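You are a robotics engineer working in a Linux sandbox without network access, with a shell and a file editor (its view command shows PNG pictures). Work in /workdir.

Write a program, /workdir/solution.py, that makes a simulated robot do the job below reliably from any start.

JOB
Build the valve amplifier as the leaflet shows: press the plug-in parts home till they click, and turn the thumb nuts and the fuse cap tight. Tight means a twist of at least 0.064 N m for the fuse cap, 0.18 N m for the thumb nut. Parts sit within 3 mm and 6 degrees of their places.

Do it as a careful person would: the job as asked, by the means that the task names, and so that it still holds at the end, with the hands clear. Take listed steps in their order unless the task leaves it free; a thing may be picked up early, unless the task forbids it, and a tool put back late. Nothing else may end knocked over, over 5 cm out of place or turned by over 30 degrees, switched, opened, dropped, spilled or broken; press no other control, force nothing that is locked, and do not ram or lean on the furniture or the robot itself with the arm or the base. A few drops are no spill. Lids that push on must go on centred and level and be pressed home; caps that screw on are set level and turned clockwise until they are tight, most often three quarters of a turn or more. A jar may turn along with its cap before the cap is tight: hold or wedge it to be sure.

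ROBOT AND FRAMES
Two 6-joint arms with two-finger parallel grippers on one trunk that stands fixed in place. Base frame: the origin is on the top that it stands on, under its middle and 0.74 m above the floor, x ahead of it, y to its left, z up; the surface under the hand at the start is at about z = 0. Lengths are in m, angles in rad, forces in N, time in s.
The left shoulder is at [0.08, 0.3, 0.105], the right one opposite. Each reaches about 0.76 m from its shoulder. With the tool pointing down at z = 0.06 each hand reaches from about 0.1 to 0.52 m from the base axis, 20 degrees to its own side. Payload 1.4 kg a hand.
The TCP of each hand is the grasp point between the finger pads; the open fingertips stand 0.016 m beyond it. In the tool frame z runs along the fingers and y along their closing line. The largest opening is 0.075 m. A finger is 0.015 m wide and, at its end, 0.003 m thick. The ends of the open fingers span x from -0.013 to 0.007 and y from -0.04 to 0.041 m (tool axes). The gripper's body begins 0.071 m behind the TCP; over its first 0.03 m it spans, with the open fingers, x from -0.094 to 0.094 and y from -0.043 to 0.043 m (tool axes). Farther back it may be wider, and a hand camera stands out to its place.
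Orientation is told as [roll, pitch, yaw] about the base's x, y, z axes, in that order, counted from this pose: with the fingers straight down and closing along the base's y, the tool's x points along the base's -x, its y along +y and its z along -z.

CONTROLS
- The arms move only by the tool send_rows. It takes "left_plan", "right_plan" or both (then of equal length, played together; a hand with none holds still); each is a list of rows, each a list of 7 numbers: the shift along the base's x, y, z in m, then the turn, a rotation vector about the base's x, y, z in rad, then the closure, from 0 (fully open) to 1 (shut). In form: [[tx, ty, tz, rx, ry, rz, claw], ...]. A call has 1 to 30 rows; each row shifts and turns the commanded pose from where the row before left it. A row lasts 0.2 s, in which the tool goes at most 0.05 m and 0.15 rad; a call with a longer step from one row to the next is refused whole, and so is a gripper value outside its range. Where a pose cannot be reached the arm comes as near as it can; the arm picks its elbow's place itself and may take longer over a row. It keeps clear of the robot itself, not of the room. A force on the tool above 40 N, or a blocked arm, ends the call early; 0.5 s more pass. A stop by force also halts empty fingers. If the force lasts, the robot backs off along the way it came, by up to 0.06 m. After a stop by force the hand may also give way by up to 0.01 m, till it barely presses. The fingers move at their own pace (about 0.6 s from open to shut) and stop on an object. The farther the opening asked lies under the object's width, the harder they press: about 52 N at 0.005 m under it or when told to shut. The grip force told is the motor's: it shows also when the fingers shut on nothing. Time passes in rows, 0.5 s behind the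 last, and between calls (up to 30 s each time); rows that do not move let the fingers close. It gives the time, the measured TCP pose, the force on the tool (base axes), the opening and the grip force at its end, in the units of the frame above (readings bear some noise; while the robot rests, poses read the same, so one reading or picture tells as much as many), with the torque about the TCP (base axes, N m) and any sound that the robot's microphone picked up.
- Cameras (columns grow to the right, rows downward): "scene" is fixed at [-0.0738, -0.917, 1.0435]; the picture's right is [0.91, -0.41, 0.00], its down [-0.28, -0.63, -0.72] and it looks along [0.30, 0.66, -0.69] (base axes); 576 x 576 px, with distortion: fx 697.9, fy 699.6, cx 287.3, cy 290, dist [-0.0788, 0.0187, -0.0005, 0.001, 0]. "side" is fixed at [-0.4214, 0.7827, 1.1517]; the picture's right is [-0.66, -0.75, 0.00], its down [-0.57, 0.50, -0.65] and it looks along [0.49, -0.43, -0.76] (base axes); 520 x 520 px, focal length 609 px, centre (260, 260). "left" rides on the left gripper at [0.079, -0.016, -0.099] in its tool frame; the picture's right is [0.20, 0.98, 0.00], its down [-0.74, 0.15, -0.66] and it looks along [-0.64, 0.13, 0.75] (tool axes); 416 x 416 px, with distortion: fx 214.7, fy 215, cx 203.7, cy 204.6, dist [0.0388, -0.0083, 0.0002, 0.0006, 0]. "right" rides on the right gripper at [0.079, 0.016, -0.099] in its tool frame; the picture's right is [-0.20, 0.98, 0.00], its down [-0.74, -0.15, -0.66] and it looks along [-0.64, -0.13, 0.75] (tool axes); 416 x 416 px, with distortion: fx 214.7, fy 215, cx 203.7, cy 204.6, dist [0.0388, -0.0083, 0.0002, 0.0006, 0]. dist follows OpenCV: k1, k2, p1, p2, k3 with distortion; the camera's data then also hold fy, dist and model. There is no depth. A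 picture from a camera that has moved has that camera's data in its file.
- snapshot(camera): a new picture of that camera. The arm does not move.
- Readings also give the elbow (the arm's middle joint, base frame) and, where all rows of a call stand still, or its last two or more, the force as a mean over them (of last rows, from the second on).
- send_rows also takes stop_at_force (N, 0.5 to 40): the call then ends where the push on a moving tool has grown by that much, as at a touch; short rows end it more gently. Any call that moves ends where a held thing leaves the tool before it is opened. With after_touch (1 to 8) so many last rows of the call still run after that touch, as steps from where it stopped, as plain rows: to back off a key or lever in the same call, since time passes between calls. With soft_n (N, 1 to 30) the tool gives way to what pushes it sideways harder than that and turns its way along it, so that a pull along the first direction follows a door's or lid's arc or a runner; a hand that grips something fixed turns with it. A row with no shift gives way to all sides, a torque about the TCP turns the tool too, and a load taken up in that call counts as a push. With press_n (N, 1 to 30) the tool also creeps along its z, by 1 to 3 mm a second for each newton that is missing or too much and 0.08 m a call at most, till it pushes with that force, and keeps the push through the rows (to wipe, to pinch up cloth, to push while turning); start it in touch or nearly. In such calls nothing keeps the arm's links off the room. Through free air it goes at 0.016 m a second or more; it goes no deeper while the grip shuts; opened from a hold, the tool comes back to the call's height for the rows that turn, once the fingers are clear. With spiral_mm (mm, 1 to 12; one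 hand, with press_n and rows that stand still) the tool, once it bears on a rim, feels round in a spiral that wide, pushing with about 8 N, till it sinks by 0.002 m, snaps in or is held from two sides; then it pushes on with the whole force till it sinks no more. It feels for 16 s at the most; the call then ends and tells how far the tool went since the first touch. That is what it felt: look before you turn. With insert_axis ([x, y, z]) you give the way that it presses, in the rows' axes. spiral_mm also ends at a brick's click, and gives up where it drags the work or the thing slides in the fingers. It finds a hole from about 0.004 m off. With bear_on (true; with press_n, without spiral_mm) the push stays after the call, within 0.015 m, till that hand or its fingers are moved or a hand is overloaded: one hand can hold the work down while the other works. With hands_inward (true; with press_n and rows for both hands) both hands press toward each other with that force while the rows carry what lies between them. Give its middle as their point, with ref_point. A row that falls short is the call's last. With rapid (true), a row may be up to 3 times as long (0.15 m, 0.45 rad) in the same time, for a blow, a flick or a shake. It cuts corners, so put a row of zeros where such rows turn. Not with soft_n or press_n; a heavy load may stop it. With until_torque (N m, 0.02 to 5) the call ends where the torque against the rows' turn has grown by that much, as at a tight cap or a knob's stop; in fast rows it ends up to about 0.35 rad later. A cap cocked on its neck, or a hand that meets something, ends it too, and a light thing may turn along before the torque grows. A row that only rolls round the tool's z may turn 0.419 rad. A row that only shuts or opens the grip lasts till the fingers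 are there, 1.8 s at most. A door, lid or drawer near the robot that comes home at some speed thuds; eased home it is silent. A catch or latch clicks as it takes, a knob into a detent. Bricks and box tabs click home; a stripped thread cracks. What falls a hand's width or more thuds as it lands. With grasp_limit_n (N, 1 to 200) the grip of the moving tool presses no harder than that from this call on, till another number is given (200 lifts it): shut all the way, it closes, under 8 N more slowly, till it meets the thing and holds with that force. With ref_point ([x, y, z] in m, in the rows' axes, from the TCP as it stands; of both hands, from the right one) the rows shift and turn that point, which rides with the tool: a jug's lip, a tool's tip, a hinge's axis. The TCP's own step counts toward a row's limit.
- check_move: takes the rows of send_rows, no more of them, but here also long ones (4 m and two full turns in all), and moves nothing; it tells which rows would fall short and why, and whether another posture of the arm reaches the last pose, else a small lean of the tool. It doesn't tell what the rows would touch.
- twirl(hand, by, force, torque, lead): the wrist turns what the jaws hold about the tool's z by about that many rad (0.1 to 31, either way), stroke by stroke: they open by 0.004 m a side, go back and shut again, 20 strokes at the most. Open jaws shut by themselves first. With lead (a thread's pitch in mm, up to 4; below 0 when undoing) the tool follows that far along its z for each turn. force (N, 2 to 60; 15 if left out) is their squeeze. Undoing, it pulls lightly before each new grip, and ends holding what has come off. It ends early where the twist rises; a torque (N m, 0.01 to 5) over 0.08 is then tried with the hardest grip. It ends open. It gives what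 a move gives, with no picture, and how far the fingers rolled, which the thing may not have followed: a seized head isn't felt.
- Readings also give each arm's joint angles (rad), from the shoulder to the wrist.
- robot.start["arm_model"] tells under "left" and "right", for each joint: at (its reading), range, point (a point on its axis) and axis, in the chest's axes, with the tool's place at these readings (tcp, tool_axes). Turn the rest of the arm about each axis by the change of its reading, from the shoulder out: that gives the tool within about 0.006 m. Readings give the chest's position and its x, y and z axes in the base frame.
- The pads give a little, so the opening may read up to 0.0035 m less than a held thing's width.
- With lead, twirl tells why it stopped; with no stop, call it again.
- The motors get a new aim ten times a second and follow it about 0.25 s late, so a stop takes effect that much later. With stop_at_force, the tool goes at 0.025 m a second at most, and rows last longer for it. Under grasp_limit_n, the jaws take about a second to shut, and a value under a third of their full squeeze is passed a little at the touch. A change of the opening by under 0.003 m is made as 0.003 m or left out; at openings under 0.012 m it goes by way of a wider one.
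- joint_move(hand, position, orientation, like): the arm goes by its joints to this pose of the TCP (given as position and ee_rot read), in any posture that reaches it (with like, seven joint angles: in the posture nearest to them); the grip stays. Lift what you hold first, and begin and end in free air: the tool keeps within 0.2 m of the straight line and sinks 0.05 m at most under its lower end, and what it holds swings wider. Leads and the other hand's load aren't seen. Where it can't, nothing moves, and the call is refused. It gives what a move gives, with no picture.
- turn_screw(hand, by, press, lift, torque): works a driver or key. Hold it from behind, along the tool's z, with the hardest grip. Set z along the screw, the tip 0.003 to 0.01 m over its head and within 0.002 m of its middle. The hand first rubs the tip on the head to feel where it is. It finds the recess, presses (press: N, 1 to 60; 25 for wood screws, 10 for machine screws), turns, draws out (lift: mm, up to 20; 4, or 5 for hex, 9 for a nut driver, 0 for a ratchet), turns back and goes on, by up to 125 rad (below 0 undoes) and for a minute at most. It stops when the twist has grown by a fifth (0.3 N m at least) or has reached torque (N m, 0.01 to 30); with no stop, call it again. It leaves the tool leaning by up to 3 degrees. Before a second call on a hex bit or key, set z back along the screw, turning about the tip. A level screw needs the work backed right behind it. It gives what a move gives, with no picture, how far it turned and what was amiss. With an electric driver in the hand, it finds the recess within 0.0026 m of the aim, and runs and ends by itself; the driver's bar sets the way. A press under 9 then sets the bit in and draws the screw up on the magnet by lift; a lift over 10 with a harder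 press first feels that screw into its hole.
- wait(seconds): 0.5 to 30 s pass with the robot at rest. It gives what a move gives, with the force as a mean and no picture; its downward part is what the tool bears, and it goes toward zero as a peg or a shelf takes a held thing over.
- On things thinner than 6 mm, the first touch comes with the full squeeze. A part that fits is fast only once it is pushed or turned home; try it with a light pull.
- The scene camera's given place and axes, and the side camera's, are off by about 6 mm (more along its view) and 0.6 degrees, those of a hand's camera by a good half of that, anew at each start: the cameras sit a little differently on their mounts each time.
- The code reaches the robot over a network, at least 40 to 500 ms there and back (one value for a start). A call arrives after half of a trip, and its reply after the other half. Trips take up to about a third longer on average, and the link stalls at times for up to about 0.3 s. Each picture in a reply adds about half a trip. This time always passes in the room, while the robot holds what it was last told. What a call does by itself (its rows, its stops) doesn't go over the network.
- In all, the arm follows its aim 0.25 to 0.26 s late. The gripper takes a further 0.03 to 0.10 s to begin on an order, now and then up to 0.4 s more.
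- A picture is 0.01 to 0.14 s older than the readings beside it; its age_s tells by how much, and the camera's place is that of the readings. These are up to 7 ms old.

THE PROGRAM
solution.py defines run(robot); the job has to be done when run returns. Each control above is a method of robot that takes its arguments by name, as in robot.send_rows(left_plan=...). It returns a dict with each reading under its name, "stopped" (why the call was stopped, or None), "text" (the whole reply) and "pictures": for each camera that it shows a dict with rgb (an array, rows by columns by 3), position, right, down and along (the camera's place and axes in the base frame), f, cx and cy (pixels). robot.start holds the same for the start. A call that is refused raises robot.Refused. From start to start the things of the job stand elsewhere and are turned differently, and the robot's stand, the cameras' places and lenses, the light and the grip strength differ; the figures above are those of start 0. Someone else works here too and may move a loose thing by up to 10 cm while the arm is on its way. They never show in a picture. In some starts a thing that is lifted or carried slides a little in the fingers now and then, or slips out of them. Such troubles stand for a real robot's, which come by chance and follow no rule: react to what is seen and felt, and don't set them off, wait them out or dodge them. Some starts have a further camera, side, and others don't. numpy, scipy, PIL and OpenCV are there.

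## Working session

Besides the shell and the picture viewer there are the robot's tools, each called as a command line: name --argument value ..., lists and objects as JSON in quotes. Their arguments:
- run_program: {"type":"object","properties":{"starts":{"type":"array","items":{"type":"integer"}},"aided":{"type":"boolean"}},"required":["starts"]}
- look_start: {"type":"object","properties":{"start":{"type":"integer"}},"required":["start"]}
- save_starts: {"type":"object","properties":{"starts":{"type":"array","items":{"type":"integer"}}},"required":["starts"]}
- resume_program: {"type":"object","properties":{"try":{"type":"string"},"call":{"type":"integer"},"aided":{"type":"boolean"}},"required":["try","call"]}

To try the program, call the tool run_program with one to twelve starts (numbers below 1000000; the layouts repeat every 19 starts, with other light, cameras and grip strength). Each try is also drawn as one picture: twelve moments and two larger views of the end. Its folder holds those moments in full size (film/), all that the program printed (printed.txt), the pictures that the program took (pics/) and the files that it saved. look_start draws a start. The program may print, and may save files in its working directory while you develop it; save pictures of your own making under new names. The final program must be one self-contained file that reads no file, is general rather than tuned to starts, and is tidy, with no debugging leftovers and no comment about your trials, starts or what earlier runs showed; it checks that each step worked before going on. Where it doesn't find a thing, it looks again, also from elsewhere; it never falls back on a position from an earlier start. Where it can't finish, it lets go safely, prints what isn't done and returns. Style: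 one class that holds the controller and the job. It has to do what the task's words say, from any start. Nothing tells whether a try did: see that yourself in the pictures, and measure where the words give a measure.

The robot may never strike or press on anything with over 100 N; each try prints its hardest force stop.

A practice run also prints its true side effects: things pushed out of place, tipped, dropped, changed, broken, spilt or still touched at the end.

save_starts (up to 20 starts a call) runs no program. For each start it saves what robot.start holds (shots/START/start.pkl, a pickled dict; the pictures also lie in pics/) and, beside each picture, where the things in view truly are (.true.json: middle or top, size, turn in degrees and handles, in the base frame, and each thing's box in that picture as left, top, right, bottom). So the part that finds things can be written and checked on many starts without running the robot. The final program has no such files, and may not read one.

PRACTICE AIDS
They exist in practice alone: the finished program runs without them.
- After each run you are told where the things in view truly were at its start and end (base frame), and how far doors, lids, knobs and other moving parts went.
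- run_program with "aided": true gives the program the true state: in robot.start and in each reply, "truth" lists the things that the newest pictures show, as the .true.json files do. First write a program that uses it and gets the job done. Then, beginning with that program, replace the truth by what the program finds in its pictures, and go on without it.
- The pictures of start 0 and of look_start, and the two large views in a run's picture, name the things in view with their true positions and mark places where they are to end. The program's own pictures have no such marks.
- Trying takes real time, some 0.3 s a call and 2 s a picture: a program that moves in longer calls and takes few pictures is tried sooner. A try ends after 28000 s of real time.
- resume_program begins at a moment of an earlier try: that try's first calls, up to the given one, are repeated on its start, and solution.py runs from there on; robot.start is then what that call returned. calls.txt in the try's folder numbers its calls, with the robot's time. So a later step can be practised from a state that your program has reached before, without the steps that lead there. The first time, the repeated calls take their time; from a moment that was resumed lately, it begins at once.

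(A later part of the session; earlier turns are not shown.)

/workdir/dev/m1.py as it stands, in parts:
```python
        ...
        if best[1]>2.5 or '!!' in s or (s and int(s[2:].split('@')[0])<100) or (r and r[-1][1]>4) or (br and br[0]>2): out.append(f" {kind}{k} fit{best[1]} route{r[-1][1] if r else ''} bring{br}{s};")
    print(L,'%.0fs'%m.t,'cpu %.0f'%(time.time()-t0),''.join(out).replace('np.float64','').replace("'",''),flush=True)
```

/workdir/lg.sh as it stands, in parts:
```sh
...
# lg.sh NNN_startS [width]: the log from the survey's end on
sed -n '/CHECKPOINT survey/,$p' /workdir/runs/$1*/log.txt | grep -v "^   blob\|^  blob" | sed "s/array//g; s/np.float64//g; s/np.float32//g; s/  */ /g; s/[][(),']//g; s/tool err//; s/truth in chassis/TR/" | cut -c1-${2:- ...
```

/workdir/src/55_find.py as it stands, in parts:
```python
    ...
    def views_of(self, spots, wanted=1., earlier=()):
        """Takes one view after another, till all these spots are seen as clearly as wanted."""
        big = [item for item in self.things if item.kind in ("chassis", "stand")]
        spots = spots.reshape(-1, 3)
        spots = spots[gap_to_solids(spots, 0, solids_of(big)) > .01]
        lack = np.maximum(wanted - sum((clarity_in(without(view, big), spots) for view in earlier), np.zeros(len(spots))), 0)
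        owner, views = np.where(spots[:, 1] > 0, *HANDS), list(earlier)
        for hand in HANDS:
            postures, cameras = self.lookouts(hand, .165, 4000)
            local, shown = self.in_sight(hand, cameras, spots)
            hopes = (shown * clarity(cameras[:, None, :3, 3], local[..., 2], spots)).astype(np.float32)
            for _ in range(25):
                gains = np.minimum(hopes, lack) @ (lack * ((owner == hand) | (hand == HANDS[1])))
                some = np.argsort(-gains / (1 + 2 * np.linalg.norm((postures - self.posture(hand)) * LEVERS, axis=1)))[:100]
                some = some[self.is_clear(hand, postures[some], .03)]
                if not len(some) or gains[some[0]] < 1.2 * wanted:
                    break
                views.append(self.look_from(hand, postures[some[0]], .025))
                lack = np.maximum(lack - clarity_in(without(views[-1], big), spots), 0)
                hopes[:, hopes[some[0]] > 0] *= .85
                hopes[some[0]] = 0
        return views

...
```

run_program --starts '[95,96,97,98,100,104,105,110]' --aided true

```text
start 95: the program ran to its end; ended at 2065 s after 995 calls; force stops 0; side effects: none; picture: runs/031_start95/film.png
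truly, at the start (base frame, m): amplifier chassis middle [0.29, 0.108, 0.055], turned -7.0 degrees; ceramic fuse middle [0.319, 0.387, 0.024], turned -88.0 degrees; output transformer middle [0.466, -0.401, 0.021], turned -89.0 degrees; output transformer middle [0.32, -0.152, 0.021], turned 16.0 degrees; valve guard middle [0.356, -0.312, 0.017], turned -1.0 degrees; rectifier valve middle [0.339, 0.598, 0.015], turned -174.0 degrees; fuse cap middle [0.161, -0.104, 0.012], turned 77.0 degrees; input valve middle [0.26, 0.288, 0.011], turned 60.0 degrees; output valve middle [0.204, 0.366, 0.011], turned -134.0 degrees; screening can middle [0.115, 0.566, 0.013], turned 10.0 degrees; capacitor middle [0.455, 0.614, 0.018], turned -12.0 degrees; fluted knob middle [0.366, -0.062, 0.01], turned -146.0 degrees; thumb nut middle [0.39, -0.207, 0.007], turned 49.0 degrees; thumb nut middle [0.428, -0.078, 0.007], turned -24.0 degrees; input valve middle [0.451, 0.335, 0.011], turned -170.0 degrees; output valve middle [0.554, 0.529, 0.011], turned 10.0 degrees
truly, at the end (base frame, m): amplifier chassis middle [0.29, 0.108, 0.055], turned -7.0 degrees; ceramic fuse middle [0.405, 0.402, 0.016], turned 136.0 degrees; output transformer middle [0.417, 0.167, 0.073], turned -160.0 degrees; output transformer middle [0.304, -0.177, 0.028], turned -31.0 degrees; valve guard middle [0.356, -0.312, 0.017], turned -1.0 degrees; rectifier valve middle [0.339, 0.598, 0.015], turned -174.0 degrees; fuse cap middle [0.161, -0.104, 0.012], turned 77.0 degrees; input valve middle [0.26, 0.288, 0.011], turned 60.0 degrees; output valve middle [0.204, 0.366, 0.011], turned -134.0 degrees; screening can middle [0.115, 0.566, 0.013], turned 10.0 degrees; capacitor middle [0.455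, 0.614, 0.018], turned -12.0 degrees; fluted knob middle [0.366, -0.062, 0.01], turned -146.0 degrees; thumb nut middle [0.39, -0.207, 0.007], turned 49.0 degrees; thumb nut middle [0.428, -0.078, 0.007], turned -24.0 degrees; input valve middle [0.451, 0.335, 0.011], turned -170.0 degrees; output valve middle [0.554, 0.529, 0.011], turned 10.0 degrees
Not done: fuse 1, fuse cap 1, guard 1, nut 3, knob 1, knob 2
fitted 2
wall 1648 cpu 169 calls 995 pics 354

start 96: the program ran to its end; ended at 1279 s after 555 calls; force stops 0; side effects: none; picture: runs/031_start96/film.png
truly, at the start (base frame, m): amplifier chassis middle [0.304, 0.105, 0.055], turned 5.0 degrees; ceramic fuse middle [0.303, 0.382, 0.024], turned -89.0 degrees; output transformer middle [0.488, -0.224, 0.021], turned -65.0 degrees; output transformer middle [0.198, -0.152, 0.021], turned 166.0 degrees; valve guard middle [0.36, -0.31, 0.017], turned 0.0 degrees; rectifier valve middle [0.164, 0.421, 0.015], turned -116.0 degrees; fuse cap middle [0.388, -0.078, 0.012], turned -172.0 degrees; input valve middle [0.1, 0.562, 0.011], turned -154.0 degrees; output valve middle [0.47, 0.439, 0.011], turned -130.0 degrees; screening can middle [0.208, 0.54, 0.013], turned 61.0 degrees; capacitor middle [0.319, 0.609, 0.018], turned 111.0 degrees; fluted knob middle [0.512, -0.009, 0.01], turned 175.0 degrees; thumb nut middle [0.437, -0.145, 0.007], turned -154.0 degrees; thumb nut middle [0.452, -0.072, 0.007], turned -138.0 degrees; input valve middle [0.064, 0.445, 0.011], turned -69.0 degrees; output valve middle [0.229, 0.294, 0.011], turned 9.0 degrees
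truly, at the end (base frame, m): amplifier chassis middle [0.304, 0.105, 0.055], turned 5.0 degrees; output transformer middle [0.488, -0.224, 0.021], turned -65.0 degrees; output transformer middle [0.414, 0.19, 0.073], turned -118.0 degrees; valve guard middle [0.36, -0.31, 0.017], turned 0.0 degrees; rectifier valve middle [0.164, 0.421, 0.015], turned -116.0 degrees; fuse cap middle [0.388, -0.078, 0.012], turned -172.0 degrees; input valve middle [0.1, 0.562, 0.011], turned -154.0 degrees; output valve middle [0.47, 0.439, 0.011], turned -130.0 degrees; screening can middle [0.208, 0.54, 0.013], turned 61.0 degrees; capacitor middle [0.319, 0.609, 0.018], turned 111.0 degrees; fluted knob middle [0.512, -0.009, 0.01], turned 175.0 degrees; thumb nut middle [0.437, -0.145, 0.007], turned -154.0 degrees; thumb nut middle [0.452, -0.072, 0.007], turned -138.0 degrees; input valve middle [0.064, 0.445, 0.011], turned -69.0 degrees; output valve middle [0.229, 0.294, 0.011], turned 9.0 degrees; screening can middle [0.457, 0.579, 0.013], turned 153.0 degrees
Not done: nut 1, fuse 1, fuse cap 1, guard 1, nut 3, knob 1, knob 2
fitted 2
wall 1204 cpu 29 calls 555 pics 83

start 97: the program ran to its end; ended at 2115 s after 893 calls; force stops 0; side effects: none; picture: runs/031_start97/film.png
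truly, at the start (base frame, m): amplifier chassis middle [0.29, 0.162, 0.055], turned -94.0 degrees; ceramic fuse middle [0.32, 0.38, 0.024], turned -90.0 degrees; output transformer middle [0.495, -0.015, 0.021], turned 68.0 degrees; output transformer middle [0.453, -0.222, 0.021], turned -156.0 degrees; valve guard middle [0.331, -0.339, 0.017], turned 5.0 degrees; rectifier valve middle [0.191, 0.574, 0.015], turned -101.0 degrees; fuse cap middle [0.201, -0.165, 0.012], turned -54.0 degrees; input valve middle [0.235, 0.484, 0.011], turned -172.0 degrees; output valve middle [0.52, 0.429, 0.011], turned 162.0 degrees; screening can middle [0.384, 0.633, 0.013], turned 170.0 degrees; capacitor middle [0.286, 0.586, 0.018], turned -96.0 degrees; fluted knob middle [0.15, -0.067, 0.01], turned -16.0 degrees; thumb nut middle [0.131, -0.018, 0.007], turned -22.0 degrees; thumb nut middle [0.141, -0.175, 0.007], turned -22.0 degrees; input valve middle [0.465, 0.205, 0.011], turned 15.0 degrees; output valve middle [0.588, 0.532, 0.011], turned -66.0 degrees
truly, at the end (base frame, m): amplifier chassis middle [0.289, 0.162, 0.055], turned -94.0 degrees; output transformer middle [0.495, -0.015, 0.021], turned 68.0 degrees; output transformer middle [0.357, 0.039, 0.073], turned 39.0 degrees; valve guard middle [0.331, -0.339, 0.017], turned 5.0 degrees; rectifier valve middle [0.191, 0.574, 0.015], turned -101.0 degrees; fuse cap middle [0.201, -0.165, 0.012], turned -54.0 degrees; input valve middle [0.235, 0.484, 0.011], turned -172.0 degrees; output valve middle [0.52, 0.429, 0.011], turned 162.0 degrees; screening can middle [0.384, 0.633, 0.013], turned 170.0 degrees; capacitor middle [0.286, 0.586, 0.018], turned -96.0 degrees; fluted knob middle [0.135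, -0.128, 0.01], turned -15.0 degrees; thumb nut middle [0.357, 0.039, 0.101], turned 128.0 degrees; thumb nut middle [0.141, -0.175, 0.007], turned -22.0 degrees; input valve middle [0.465, 0.205, 0.011], turned 15.0 degrees; output valve middle [0.588, 0.532, 0.011], turned -66.0 degrees; screening can middle [0.452, 0.599, 0.013], turned 72.0 degrees
Not done: nut 1, fuse 1, fuse cap 1, guard 1, nut 3, knob 1, knob 2
fitted 2
wall 2046 cpu 30 calls 893 pics 88

start 98: the program ran to its end; ended at 2233 s after 1051 calls; force stops 0; side effects: none; picture: runs/031_start98/film.png
truly, at the start (base frame, m): amplifier chassis middle [0.32, 0.13, 0.055], turned -90.0 degrees; ceramic fuse middle [0.32, 0.38, 0.024], turned -90.0 degrees; output transformer middle [0.491, 0.035, 0.021], turned -49.0 degrees; output transformer middle [0.47, -0.142, 0.021], turned 35.0 degrees; valve guard middle [0.325, -0.316, 0.017], turned -3.0 degrees; rectifier valve middle [0.523, 0.443, 0.015], turned -117.0 degrees; fuse cap middle [0.129, -0.122, 0.012], turned 62.0 degrees; input valve middle [0.187, 0.402, 0.011], turned -147.0 degrees; output valve middle [0.613, 0.517, 0.011], turned 26.0 degrees; screening can middle [0.17, 0.209, 0.013], turned -102.0 degrees; capacitor middle [0.503, 0.318, 0.018], turned -151.0 degrees; fluted knob middle [0.473, 0.126, 0.01], turned 165.0 degrees; thumb nut middle [0.379, -0.114, 0.007], turned -104.0 degrees; thumb nut middle [0.464, -0.41, 0.007], turned -21.0 degrees; input valve middle [0.417, 0.326, 0.011], turned 122.0 degrees; output valve middle [0.248, 0.53, 0.011], turned 64.0 degrees
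truly, at the end (base frame, m): amplifier chassis middle [0.32, 0.13, 0.055], turned -90.0 degrees; output transformer middle [0.517, 0.035, 0.021], turned -49.0 degrees; output transformer middle [0.396, 0.012, 0.073], turned -162.0 degrees; valve guard middle [0.325, -0.316, 0.017], turned -3.0 degrees; rectifier valve middle [0.523, 0.443, 0.015], turned -117.0 degrees; fuse cap middle [0.129, -0.122, 0.012], turned 62.0 degrees; input valve middle [0.187, 0.402, 0.011], turned -147.0 degrees; output valve middle [0.613, 0.517, 0.011], turned 26.0 degrees; screening can middle [0.17, 0.209, 0.013], turned -102.0 degrees; capacitor middle [0.503, 0.318, 0.018], turned -151.0 degrees; fluted knob middle [0.473, 0.126, 0.01], turned 165.0 degrees; thumb nut middle [0.395, 0.012, 0.101], turned -112.0 degrees; thumb nut middle [0.464, -0.41, 0.007], turned -21.0 degrees; input valve middle [0.417, 0.326, 0.011], turned 122.0 degrees; output valve middle [0.248, 0.53, 0.011], turned 64.0 degrees; screening can middle [0.521, 0.576, 0.013], turned -73.0 degrees
Not done: fuse 1, fuse cap 1, guard 1, nut 3, knob 1, knob 2
fitted 2
wall 1829 cpu 172 calls 1051 pics 380

start 100: the program ran to its end; ended at 1955 s after 912 calls; force stops 0; side effects: none; picture: runs/031_start100/film.png
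truly, at the start (base frame, m): amplifier chassis middle [0.328, -0.287, 0.055], turned -91.0 degrees; output transformer middle [0.435, -0.553, 0.021], turned 167.0 degrees; output transformer middle [0.588, -0.588, 0.021], turned 84.0 degrees; valve guard middle [0.363, -0.699, 0.017], turned -4.0 degrees; rectifier valve middle [0.191, 0.167, 0.015], turned -71.0 degrees; fuse cap middle [0.397, -0.486, 0.012], turned -144.0 degrees; input valve middle [0.183, 0.008, 0.011], turned -96.0 degrees; output valve middle [0.072, -0.125, 0.011], turned 143.0 degrees; screening can middle [0.469, 0.077, 0.013], turned -70.0 degrees; capacitor middle [0.568, 0.089, 0.018], turned -55.0 degrees; fluted knob middle [0.512, -0.442, 0.01], turned -170.0 degrees; thumb nut middle [0.37, -0.599, 0.007], turned -7.0 degrees; thumb nut middle [0.121, -0.48, 0.007], turned 160.0 degrees; input valve middle [0.223, 0.056, 0.011], turned -96.0 degrees; output valve middle [0.489, -0.269, 0.011], turned 2.0 degrees; screening can middle [0.48, 0.183, 0.013], turned 101.0 degrees
truly, at the end (base frame, m): amplifier chassis middle [0.328, -0.287, 0.055], turned -91.0 degrees; ceramic fuse middle [0.385, -0.048, 0.017], turned -121.0 degrees; output transformer middle [0.401, -0.407, 0.073], turned 179.0 degrees; output transformer middle [0.588, -0.588, 0.021], turned 84.0 degrees; valve guard middle [0.363, -0.699, 0.017], turned -4.0 degrees; rectifier valve middle [0.191, 0.167, 0.015], turned -71.0 degrees; fuse cap middle [0.397, -0.486, 0.012], turned -144.0 degrees; input valve middle [0.183, 0.008, 0.011], turned -96.0 degrees; output valve middle [0.072, -0.125, 0.011], turned 143.0 degrees; screening can middle [0.469, 0.077, 0.013], turned -70.0 degrees; capacitor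 middle [0.568, 0.089, 0.018], turned -55.0 degrees; fluted knob middle [0.512, -0.442, 0.01], turned -170.0 degrees; thumb nut middle [0.401, -0.406, 0.101], turned -42.0 degrees; thumb nut middle [0.218, -0.481, 0.007], turned 160.0 degrees; input valve middle [0.223, 0.056, 0.011], turned -96.0 degrees; output valve middle [0.489, -0.269, 0.011], turned 2.0 degrees
Not done: fuse 1, fuse cap 1, guard 1, nut 3, knob 1, knob 2
fitted 2
wall 1553 cpu 168 calls 912 pics 320

start 104: the program ran to its end; ended at 2958 s after 1396 calls; force stops 0; side effects: none; picture: runs/031_start104/film.png
truly, at the start (base frame, m): amplifier chassis middle [0.32, 0.23, 0.055], turned -90.0 degrees; ceramic fuse middle [0.32, 0.48, 0.024], turned -90.0 degrees; output transformer middle [0.316, -0.311, 0.021], turned -125.0 degrees; output transformer middle [0.492, 0.146, 0.021], turned 162.0 degrees; valve guard middle [0.449, -0.23, 0.017], turned -1.0 degrees; rectifier valve middle [0.439, 0.447, 0.015], turned 113.0 degrees; fuse cap middle [0.251, -0.057, 0.012], turned 23.0 degrees; input valve middle [0.227, 0.492, 0.011], turned -71.0 degrees; output valve middle [0.522, 0.357, 0.011], turned -137.0 degrees; screening can middle [0.203, 0.568, 0.013], turned 93.0 degrees; capacitor middle [0.504, 0.447, 0.018], turned 15.0 degrees; fluted knob middle [0.076, -0.052, 0.01], turned -92.0 degrees; thumb nut middle [0.548, -0.063, 0.007], turned 13.0 degrees; thumb nut middle [0.044, 0.066, 0.007], turned -172.0 degrees; input valve middle [0.132, 0.454, 0.011], turned 42.0 degrees; output valve middle [0.151, 0.352, 0.011], turned -8.0 degrees
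truly, at the end (base frame, m): amplifier chassis middle [0.32, 0.23, 0.055], turned -90.0 degrees; ceramic fuse middle [0.32, 0.48, 0.024], turned -90.0 degrees; output transformer middle [0.316, -0.311, 0.021], turned -125.0 degrees; output transformer middle [0.395, 0.112, 0.073], turned -105.0 degrees; valve guard middle [0.449, -0.23, 0.017], turned -1.0 degrees; rectifier valve middle [0.439, 0.447, 0.015], turned 113.0 degrees; fuse cap middle [0.251, -0.057, 0.012], turned 23.0 degrees; input valve middle [0.227, 0.492, 0.011], turned -71.0 degrees; output valve middle [0.522, 0.357, 0.011], turned -137.0 degrees; screening can middle [0.203, 0.568, 0.013], turned 93.0 degrees; capacitor middle [0.504, 0.447, 0.018], turned 15.0 degrees; fluted knob middle [0.076, -0.052, 0.01], turned -92.0 degrees; thumb nut middle [0.548, -0.063, 0.007], turned 13.0 degrees; thumb nut middle [0.044, 0.066, 0.007], turned -172.0 degrees; input valve middle [0.132, 0.454, 0.011], turned 42.0 degrees; output valve middle [0.151, 0.352, 0.011], turned -8.0 degrees
Not done: nut 1, fuse 1, fuse cap 1, guard 1, nut 3, knob 1, knob 2
fitted 2
wall 3679 cpu 35 calls 1396 pics 95

start 105: the program ran to its end; ended at 1868 s after 878 calls; force stops 0; side effects: none; picture: runs/031_start105/film.png
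truly, at the start (base frame, m): amplifier chassis middle [0.373, 0.24, 0.055], turned -179.0 degrees; ceramic fuse middle [0.366, 0.437, 0.024], turned -80.0 degrees; output transformer middle [0.374, 0.058, 0.021], turned 72.0 degrees; output transformer middle [0.471, -0.052, 0.021], turned -125.0 degrees; valve guard middle [0.337, -0.215, 0.017], turned -3.0 degrees; rectifier valve middle [0.28, 0.559, 0.015], turned 163.0 degrees; fuse cap middle [0.257, 0.007, 0.012], turned 103.0 degrees; input valve middle [0.058, 0.638, 0.011], turned -47.0 degrees; output valve middle [0.255, 0.63, 0.011], turned 174.0 degrees; screening can middle [0.348, 0.687, 0.013], turned 81.0 degrees; capacitor middle [0.514, 0.589, 0.018], turned 55.0 degrees; fluted knob middle [0.36, -0.135, 0.01], turned -139.0 degrees; thumb nut middle [0.161, 0.223, 0.007], turned 59.0 degrees; thumb nut middle [0.356, -0.019, 0.007], turned 105.0 degrees; input valve middle [0.201, 0.461, 0.011], turned 159.0 degrees; output valve middle [0.152, 0.357, 0.011], turned -157.0 degrees
truly, at the end (base frame, m): amplifier chassis middle [0.373, 0.24, 0.055], turned -179.0 degrees; ceramic fuse middle [0.302, 0.455, 0.003], turned 6.0 degrees; output transformer middle [0.416, 0.063, 0.028], turned 92.0 degrees; output transformer middle [0.257, 0.163, 0.073], turned -124.0 degrees; valve guard middle [0.337, -0.215, 0.017], turned -3.0 degrees; rectifier valve middle [0.28, 0.559, 0.015], turned 163.0 degrees; fuse cap middle [0.257, 0.007, 0.012], turned 103.0 degrees; input valve middle [0.058, 0.638, 0.011], turned -47.0 degrees; output valve middle [0.255, 0.63, 0.011], turned 174.0 degrees; screening can middle [0.348, 0.687, 0.013], turned 81.0 degrees; capacitor middle [0.514, 0.589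, 0.018], turned 55.0 degrees; fluted knob middle [0.36, -0.135, 0.01], turned -139.0 degrees; thumb nut middle [0.161, 0.223, 0.007], turned 59.0 degrees; thumb nut middle [0.256, 0.163, 0.101], turned -163.0 degrees; input valve middle [0.201, 0.461, 0.011], turned 159.0 degrees; output valve middle [0.152, 0.357, 0.011], turned -157.0 degrees
Not done: fuse 1, fuse cap 1, guard 1, nut 3, knob 1, knob 2
fitted 2
wall 1490 cpu 168 calls 878 pics 335

start 110: the program ran to its end; ended at 2286 s after 1072 calls; force stops 0; side effects: none; picture: runs/031_start110/film.png
truly, at the start (base frame, m): amplifier chassis middle [0.379, -0.145, 0.055], turned -91.0 degrees; output transformer middle [0.42, -0.403, 0.021], turned 135.0 degrees; output transformer middle [0.617, -0.461, 0.021], turned -126.0 degrees; valve guard middle [0.421, -0.598, 0.017], turned -11.0 degrees; rectifier valve middle [0.441, 0.096, 0.015], turned 91.0 degrees; fuse cap middle [0.501, -0.34, 0.012], turned 4.0 degrees; input valve middle [0.225, -0.031, 0.011], turned 23.0 degrees; output valve middle [0.118, 0.006, 0.011], turned -51.0 degrees; screening can middle [0.505, 0.094, 0.013], turned -161.0 degrees; capacitor middle [0.525, 0.164, 0.018], turned 147.0 degrees; fluted knob middle [0.496, -0.488, 0.01], turned 53.0 degrees; thumb nut middle [0.261, -0.416, 0.007], turned -8.0 degrees; thumb nut middle [0.138, -0.482, 0.007], turned 137.0 degrees; input valve middle [0.216, -0.105, 0.011], turned 95.0 degrees; output valve middle [0.238, 0.296, 0.011], turned -108.0 degrees; screening can middle [0.271, 0.156, 0.013], turned 62.0 degrees
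truly, at the end (base frame, m): 
Not done: fuse 1, fuse cap 1, guard 1, nut 3, knob 1, knob 2
fitted 2
wall 1773 cpu 171 calls 1072 pics 401
```

```bash
cd /workdir; for s in 95 96 97 98 100 104 105 110; do echo "== $s"; grep "DROPPED\|TROUBLE\|fuse score\|relay\|  blob.*\(nut\|transf\)" runs/031_start$s/log.txt | sed -n '/DROPPED/,$p' | sed "s/array//g; s/np.float64//g; s/np.float32//g; s/  */ /g; s/[][(),']//g; s/truth in chassis.*world/TRUE/; s/do_step do_step//" | grep -v "test drop" | awk '/fuse score/{f++} {if(f<2)print}' | cut -c1-130 | head -14; done
```

```text
== 95
DROPPED transformer up 59 ang 31  332.8 -153.6 104.  TRUE  317.2 -177.1 28.  tilt 90 yaw -31.0 -0.011 0.068
 blob  325.8 -172.5 2968 transformer 4332 1.71 0
 blob 444.9 -77.2 756 nut 1495 2.69 1
 blob  407.1 -206.4 708 nut 1550 2.8 1
 blob  264.4 -184.2 700 nut 925 2.87 1
 relay transformer right 0.0
DROPPED nut up 7 ang -7  256.6 -184. 31.9 TRUE  403.1 -207.4 7.  tilt 0 yaw 49.0 0.0 0.014
 blob  328.3 -179.8 2712 transformer 3982 1.84 0
 blob  135.1 -162.1 668 nut 1469 2.99 1
 blob  205.3 -190.1 664 nut 1636 3.02 1
DROPPED fuse up 20 ang 25 393.7 354.4 70.1 TRUE 398.8 384.6 16.  tilt 109 yaw 29.0 0.007 0.025
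 blob  320.6 -178.9 1836 transformer 2337 1.82 0
 blob  202.2 -189.3 732 nut 963 2.6 0
 blob  406.1 -207.5 720 nut 1683 3.04 1
== 96
DROPPED transformer up 13 ang 32  196. -149.6 60.7 TRUE  177.8 -160.5 21.  tilt 0 yaw 178.0 0.0 0.042
 blob  182.4 -156.3 3212 transformer 5464 1.89 1
 blob  323.7 -116.1 704 nut 1597 2.89 1
 blob  324.3 -215.4 664 nut 1579 2.81 1
DROPPED nut up 12 ang -40  331.7 -117.9 44.4 TRUE  436.8 -143.2 7.  tilt 0 yaw -154.0 0.0 0.014
 blob 452.7 -70.5 796 nut 1560 2.84 1
 blob  438.2 -143.3 704 nut 1665 3.0 1
 blob  367.1 -127.7 700 nut 1539 2.77 1
 blob  325.3 -214.9 684 nut 1713 3.04 1
TROUBLE n 354 the nut does not get tight  tighten
TROUBLE n 363 the left hand misses the nut that it is to turn  tighten
TROUBLE n 492 the nut does not get tight  tighten
TROUBLE n 501 the left hand misses the nut that it is to turn  tighten
TROUBLE n 510 the left hand misses the nut that it is to turn  tighten
== 97
DROPPED transformer up 53 ang 48  446. -220.3 98.6 TRUE  460.2 -241.7 21.  tilt 0 yaw -156.0 0.0 0.042
 blob  460.2 -241.5 3020 transformer 6247 1.92 1
 blob  500. -139.2 712 nut 1627 2.89 1
DROPPED nut up 15 ang -19 125.1 -16.3 49.  None
 blob 124.6 -39.  672 nut 1601 2.88 1
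TROUBLE n 250 the left hand misses the nut that it is to turn  tighten
TROUBLE n 275 the left hand misses the nut that it is to turn  tighten
TROUBLE n 414 the nut does not get tight  tighten
TROUBLE n 550 the nut does not get tight  tighten
TROUBLE n 576 the left hand slipped off the nut  tighten
TROUBLE n 594 the left hand misses the nut that it is to turn  tighten
TROUBLE n 611 the left hand misses the nut that it is to turn  tighten
TROUBLE n 753 the nut does not get tight  tighten
TROUBLE n 891 the nut does not get tight  tighten
== 98
DROPPED transformer up 36 ang -20 490.1 37.2 77.6 TRUE 517.2 36.2 21.  tilt 0 yaw -49.0 0.0 0.042
 blob 521.3 35.8 3124 transformer 6328 1.91 1
DROPPED nut up 6 ang 17  19.9 -86.3 37.1 TRUE  379.4 -113.  7.  tilt 0 yaw -104.0 0.0 0.014
 blob -14.8 -76.6 684 nut 1560 2.89 1
DROPPED fuse up 30 ang -39 304.2 418.7 83.6 TRUE 301.9 362.  17.  tilt 90 yaw -180.0 0.013 0.021
 blob 520.8 36.6 3032 transformer 5294 1.98 1
 blob -15.6 -77.1 780 nut 1231 2.18 1
 blob  466.4 -409.5 764 nut 1594 2.86 1
 blob  383.4 -219.1 764 nut 1663 2.98 1
 fuse score 0.38
TROUBLE n 429 the left hand missed the fuse  fetch pick_up close_on
 blob 523.6 37.4 3292 transformer 5060 1.84 1
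 blob  465.7 -410.1 732 nut 1427 2.86 1
 blob -15.8 -76.  724 nut 1541 2.95 1
== 100
DROPPED transformer up 24 ang -15  437.5 -554.1 68.2 TRUE  452.1 -565.3 21.  tilt 0 yaw 167.0 0.0 0.042
 blob  459.7 -569.1 3572 transformer 6732 2.0 1
 blob  454.9 -624.4 784 nut 1622 2.98 1
 blob  372.8 -600.5 728 nut 1638 2.93 1
DROPPED nut up 40 ang -27  128.5 -482.6 75.7 TRUE  220. -480. 7. tilt 0 yaw 160.0 0.0 0.014
 blob  220.2 -482.  700 nut 1613 3.01 1
DROPPED fuse up 43 ang 26 416.6 -59.9 96.  TRUE 387.3 -43.7 17.  tilt 90 yaw -123.0 0.013 0.022
 blob  599.4 -592.2 3832 transformer 6520 1.93 1
 blob  430.9 -810.2 828 nut 1560 2.79 1
 blob  454.5 -623.7 748 nut 1674 2.98 1
 blob  220.4 -481.2 724 nut 1654 2.93 1
 fuse score 0.52
TROUBLE n 376 the right hand missed the fuse  fetch pick_up close_on
 blob  595.5 -590.5 3408 transformer 5636 1.85 1
== 104
DROPPED transformer up 20 ang -8 499.6 141.3 64.2 TRUE 494.2 143.  21.  tilt 0 yaw 161.0 0.0 0.042
 blob 497.6 141.8 3124 transformer 5347 1.94 1
DROPPED nut up 12 ang 4 322.3 -27.6 44.3 TRUE 552.5 -69.8 7.  tilt 0 yaw 13.0 0.0 0.014
 blob  402.2 -118.2 716 nut 1535 2.77 1
TROUBLE n 373 the left hand misses the nut that it is to turn  tighten
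TROUBLE n 513 the left hand misses the nut that it is to turn  tighten
TROUBLE n 652 the left hand misses the nut that it is to turn  tighten
TROUBLE n 786 the left hand misses the nut that it is to turn  tighten
TROUBLE n 954 the nut does not get tight  tighten
TROUBLE n 1118 the nut does not get tight  tighten
TROUBLE n 1228 the left hand misses the nut that it is to turn  tighten
TROUBLE n 1384 the left hand misses the nut that it is to turn  tighten
TROUBLE n 1393 something is in the way of the left hand  tighten close_in
== 105
DROPPED transformer up 41 ang -30 369.1 57.5 88.  TRUE 408.  61.3 28.  tilt 90 yaw 92.0 -0.008 0.064
 blob 428.7 51.7 4400 transformer 4142 1.87 0
 blob 467.4 -54.5 3156 transformer 6715 1.97 1
 blob 259.3 -59.9 728 nut 1583 2.82 1
 blob 347.9 -19.4 664 nut 1656 2.95 1
 blob 444.8 42.7 2220 nut 1287 3.11 1
DROPPED nut up 6 ang 3 258.3 -57.3 40.5 TRUE 347.2 -20.1 7.  tilt 0 yaw 105.0 0.0 0.014
 blob 349. -19.6 744 nut 1586 2.81 1
 blob 240.6 -65.3 460 nut 672 2.36 0
DROPPED fuse up 27 ang 11 299.9 432.4 74.8 TRUE 297.9 454.4 3.  tilt 90 yaw 6.0 0.0 0.007
 blob 412.1 58.3 2180 transformer 4319 2.09 0
 blob 153.8 223.3 700 nut 1082 2.9 1
 blob 465.9 39.  692 nut 1764 3.13 1
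 blob 240. -66.6 416 nut 697 2.03 0
== 110
DROPPED transformer up 56 ang -6  416.2 -404.8 102.1 TRUE  398.4 -405.7 28.  tilt 90 yaw 93.0 -0.011 0.068
 blob  402. -407.4 2612 transformer 4418 2.01 0
 relay transformer right 1.0
DROPPED nut up 36 ang -40  268.2 -418.3 71.6 None
 blob  349.2 -415.8 712 nut 1419 2.51 1
 blob  228. -469.4 648 nut 1717 3.18 1
DROPPED fuse up 47 ang -35 395.7 40.9 99.9 None
 blob  402. -406.6 2536 transformer 3940 1.18 1
 blob  227.2 -469.9 712 nut 1637 2.91 1
 blob  161.5 -664.1 708 nut 1515 2.75 1
 blob  349.7 -416.  676 nut 1466 2.62 1
 fuse score 0.65
TROUBLE n 466 the right hand missed the fuse  fetch pick_up close_on
 blob  398.3 -407.2 2012 transformer 3640 2.23 0
```

```bash
cd /workdir; ls; ls src dev; wc -l src/*; cat build.sh; cat lg.sh
```

```text
build.sh
dev
lg.sh
pics
runs
shots
solution.py
src
start0
v
dev:
ba0.py
ba1.py
ba2.py
cal16.pkl
cal17.pkl
cal18.pkl
devlib.py
e1.py
e2.py
e3.py
ed.py
f1.py
f2.py
f3.py
f3.sh
f4.py
f4b.py
f5.py
f6.py
geo.py
hull.py
hullv.pkl
ih.py
ih2.py
inhand.pkl
inhand2.pkl
ins.py
kin1.py
kin2.py
kin3.py
kin4.py
lib0.py
m1.py
m1.sh
m2.py
m3.py
mock.py
mosaic.py
occ.npy
poses18.pkl
poses18b.pkl
prs.py
sheet.py
states
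t1.py
t2.py
t3.py
t4.py
use.py
views.pkl
vis0.py
x1.py
x10.py
x11.py
x12.py
x13.py
x14.py
x15.py
x2.py
x3.py
x4.py
x5.py
x6.py
x7.py
x8.py
x9.py
xlib.py
zoom.py

src:
00_head.py
10_geometry.py
20_things.py
30_vision.py
35_find.py
40_plan.py
50_control.py
55_find.py
60_handle.py
70_fit.py
80_job.py
    14 src/00_head.py
   170 src/10_geometry.py
   177 src/20_things.py
   238 src/30_vision.py
   218 src/35_find.py
   226 src/40_plan.py
   311 src/50_control.py
   174 src/55_find.py
   303 src/60_handle.py
   220 src/70_fit.py
    70 src/80_job.py
  2121 total
#!/bin/bash
# usage: build.sh [experiment files]
cd /workdir
if [ -z "$1" ]; then cat src/*.py > solution.py; else cat src/*.py dev/devlib.py "$@" > solution.py; fi
python3 -c "import ast;ast.parse(open('/workdir/solution.py').read())" && wc -l solution.py
#!/bin/bash
# lg.sh NNN_startS [width]: the log from the survey's end on
sed -n '/CHECKPOINT survey/,$p' /workdir/runs/$1*/log.txt | grep -v "^   blob\|^  blob" | sed "s/array//g; s/np.float64//g; s/np.float32//g; s/  */ /g; s/[][(),']//g; s/tool err//; s/truth in chassis/TR/" | cut -c1-${2:-200}
```

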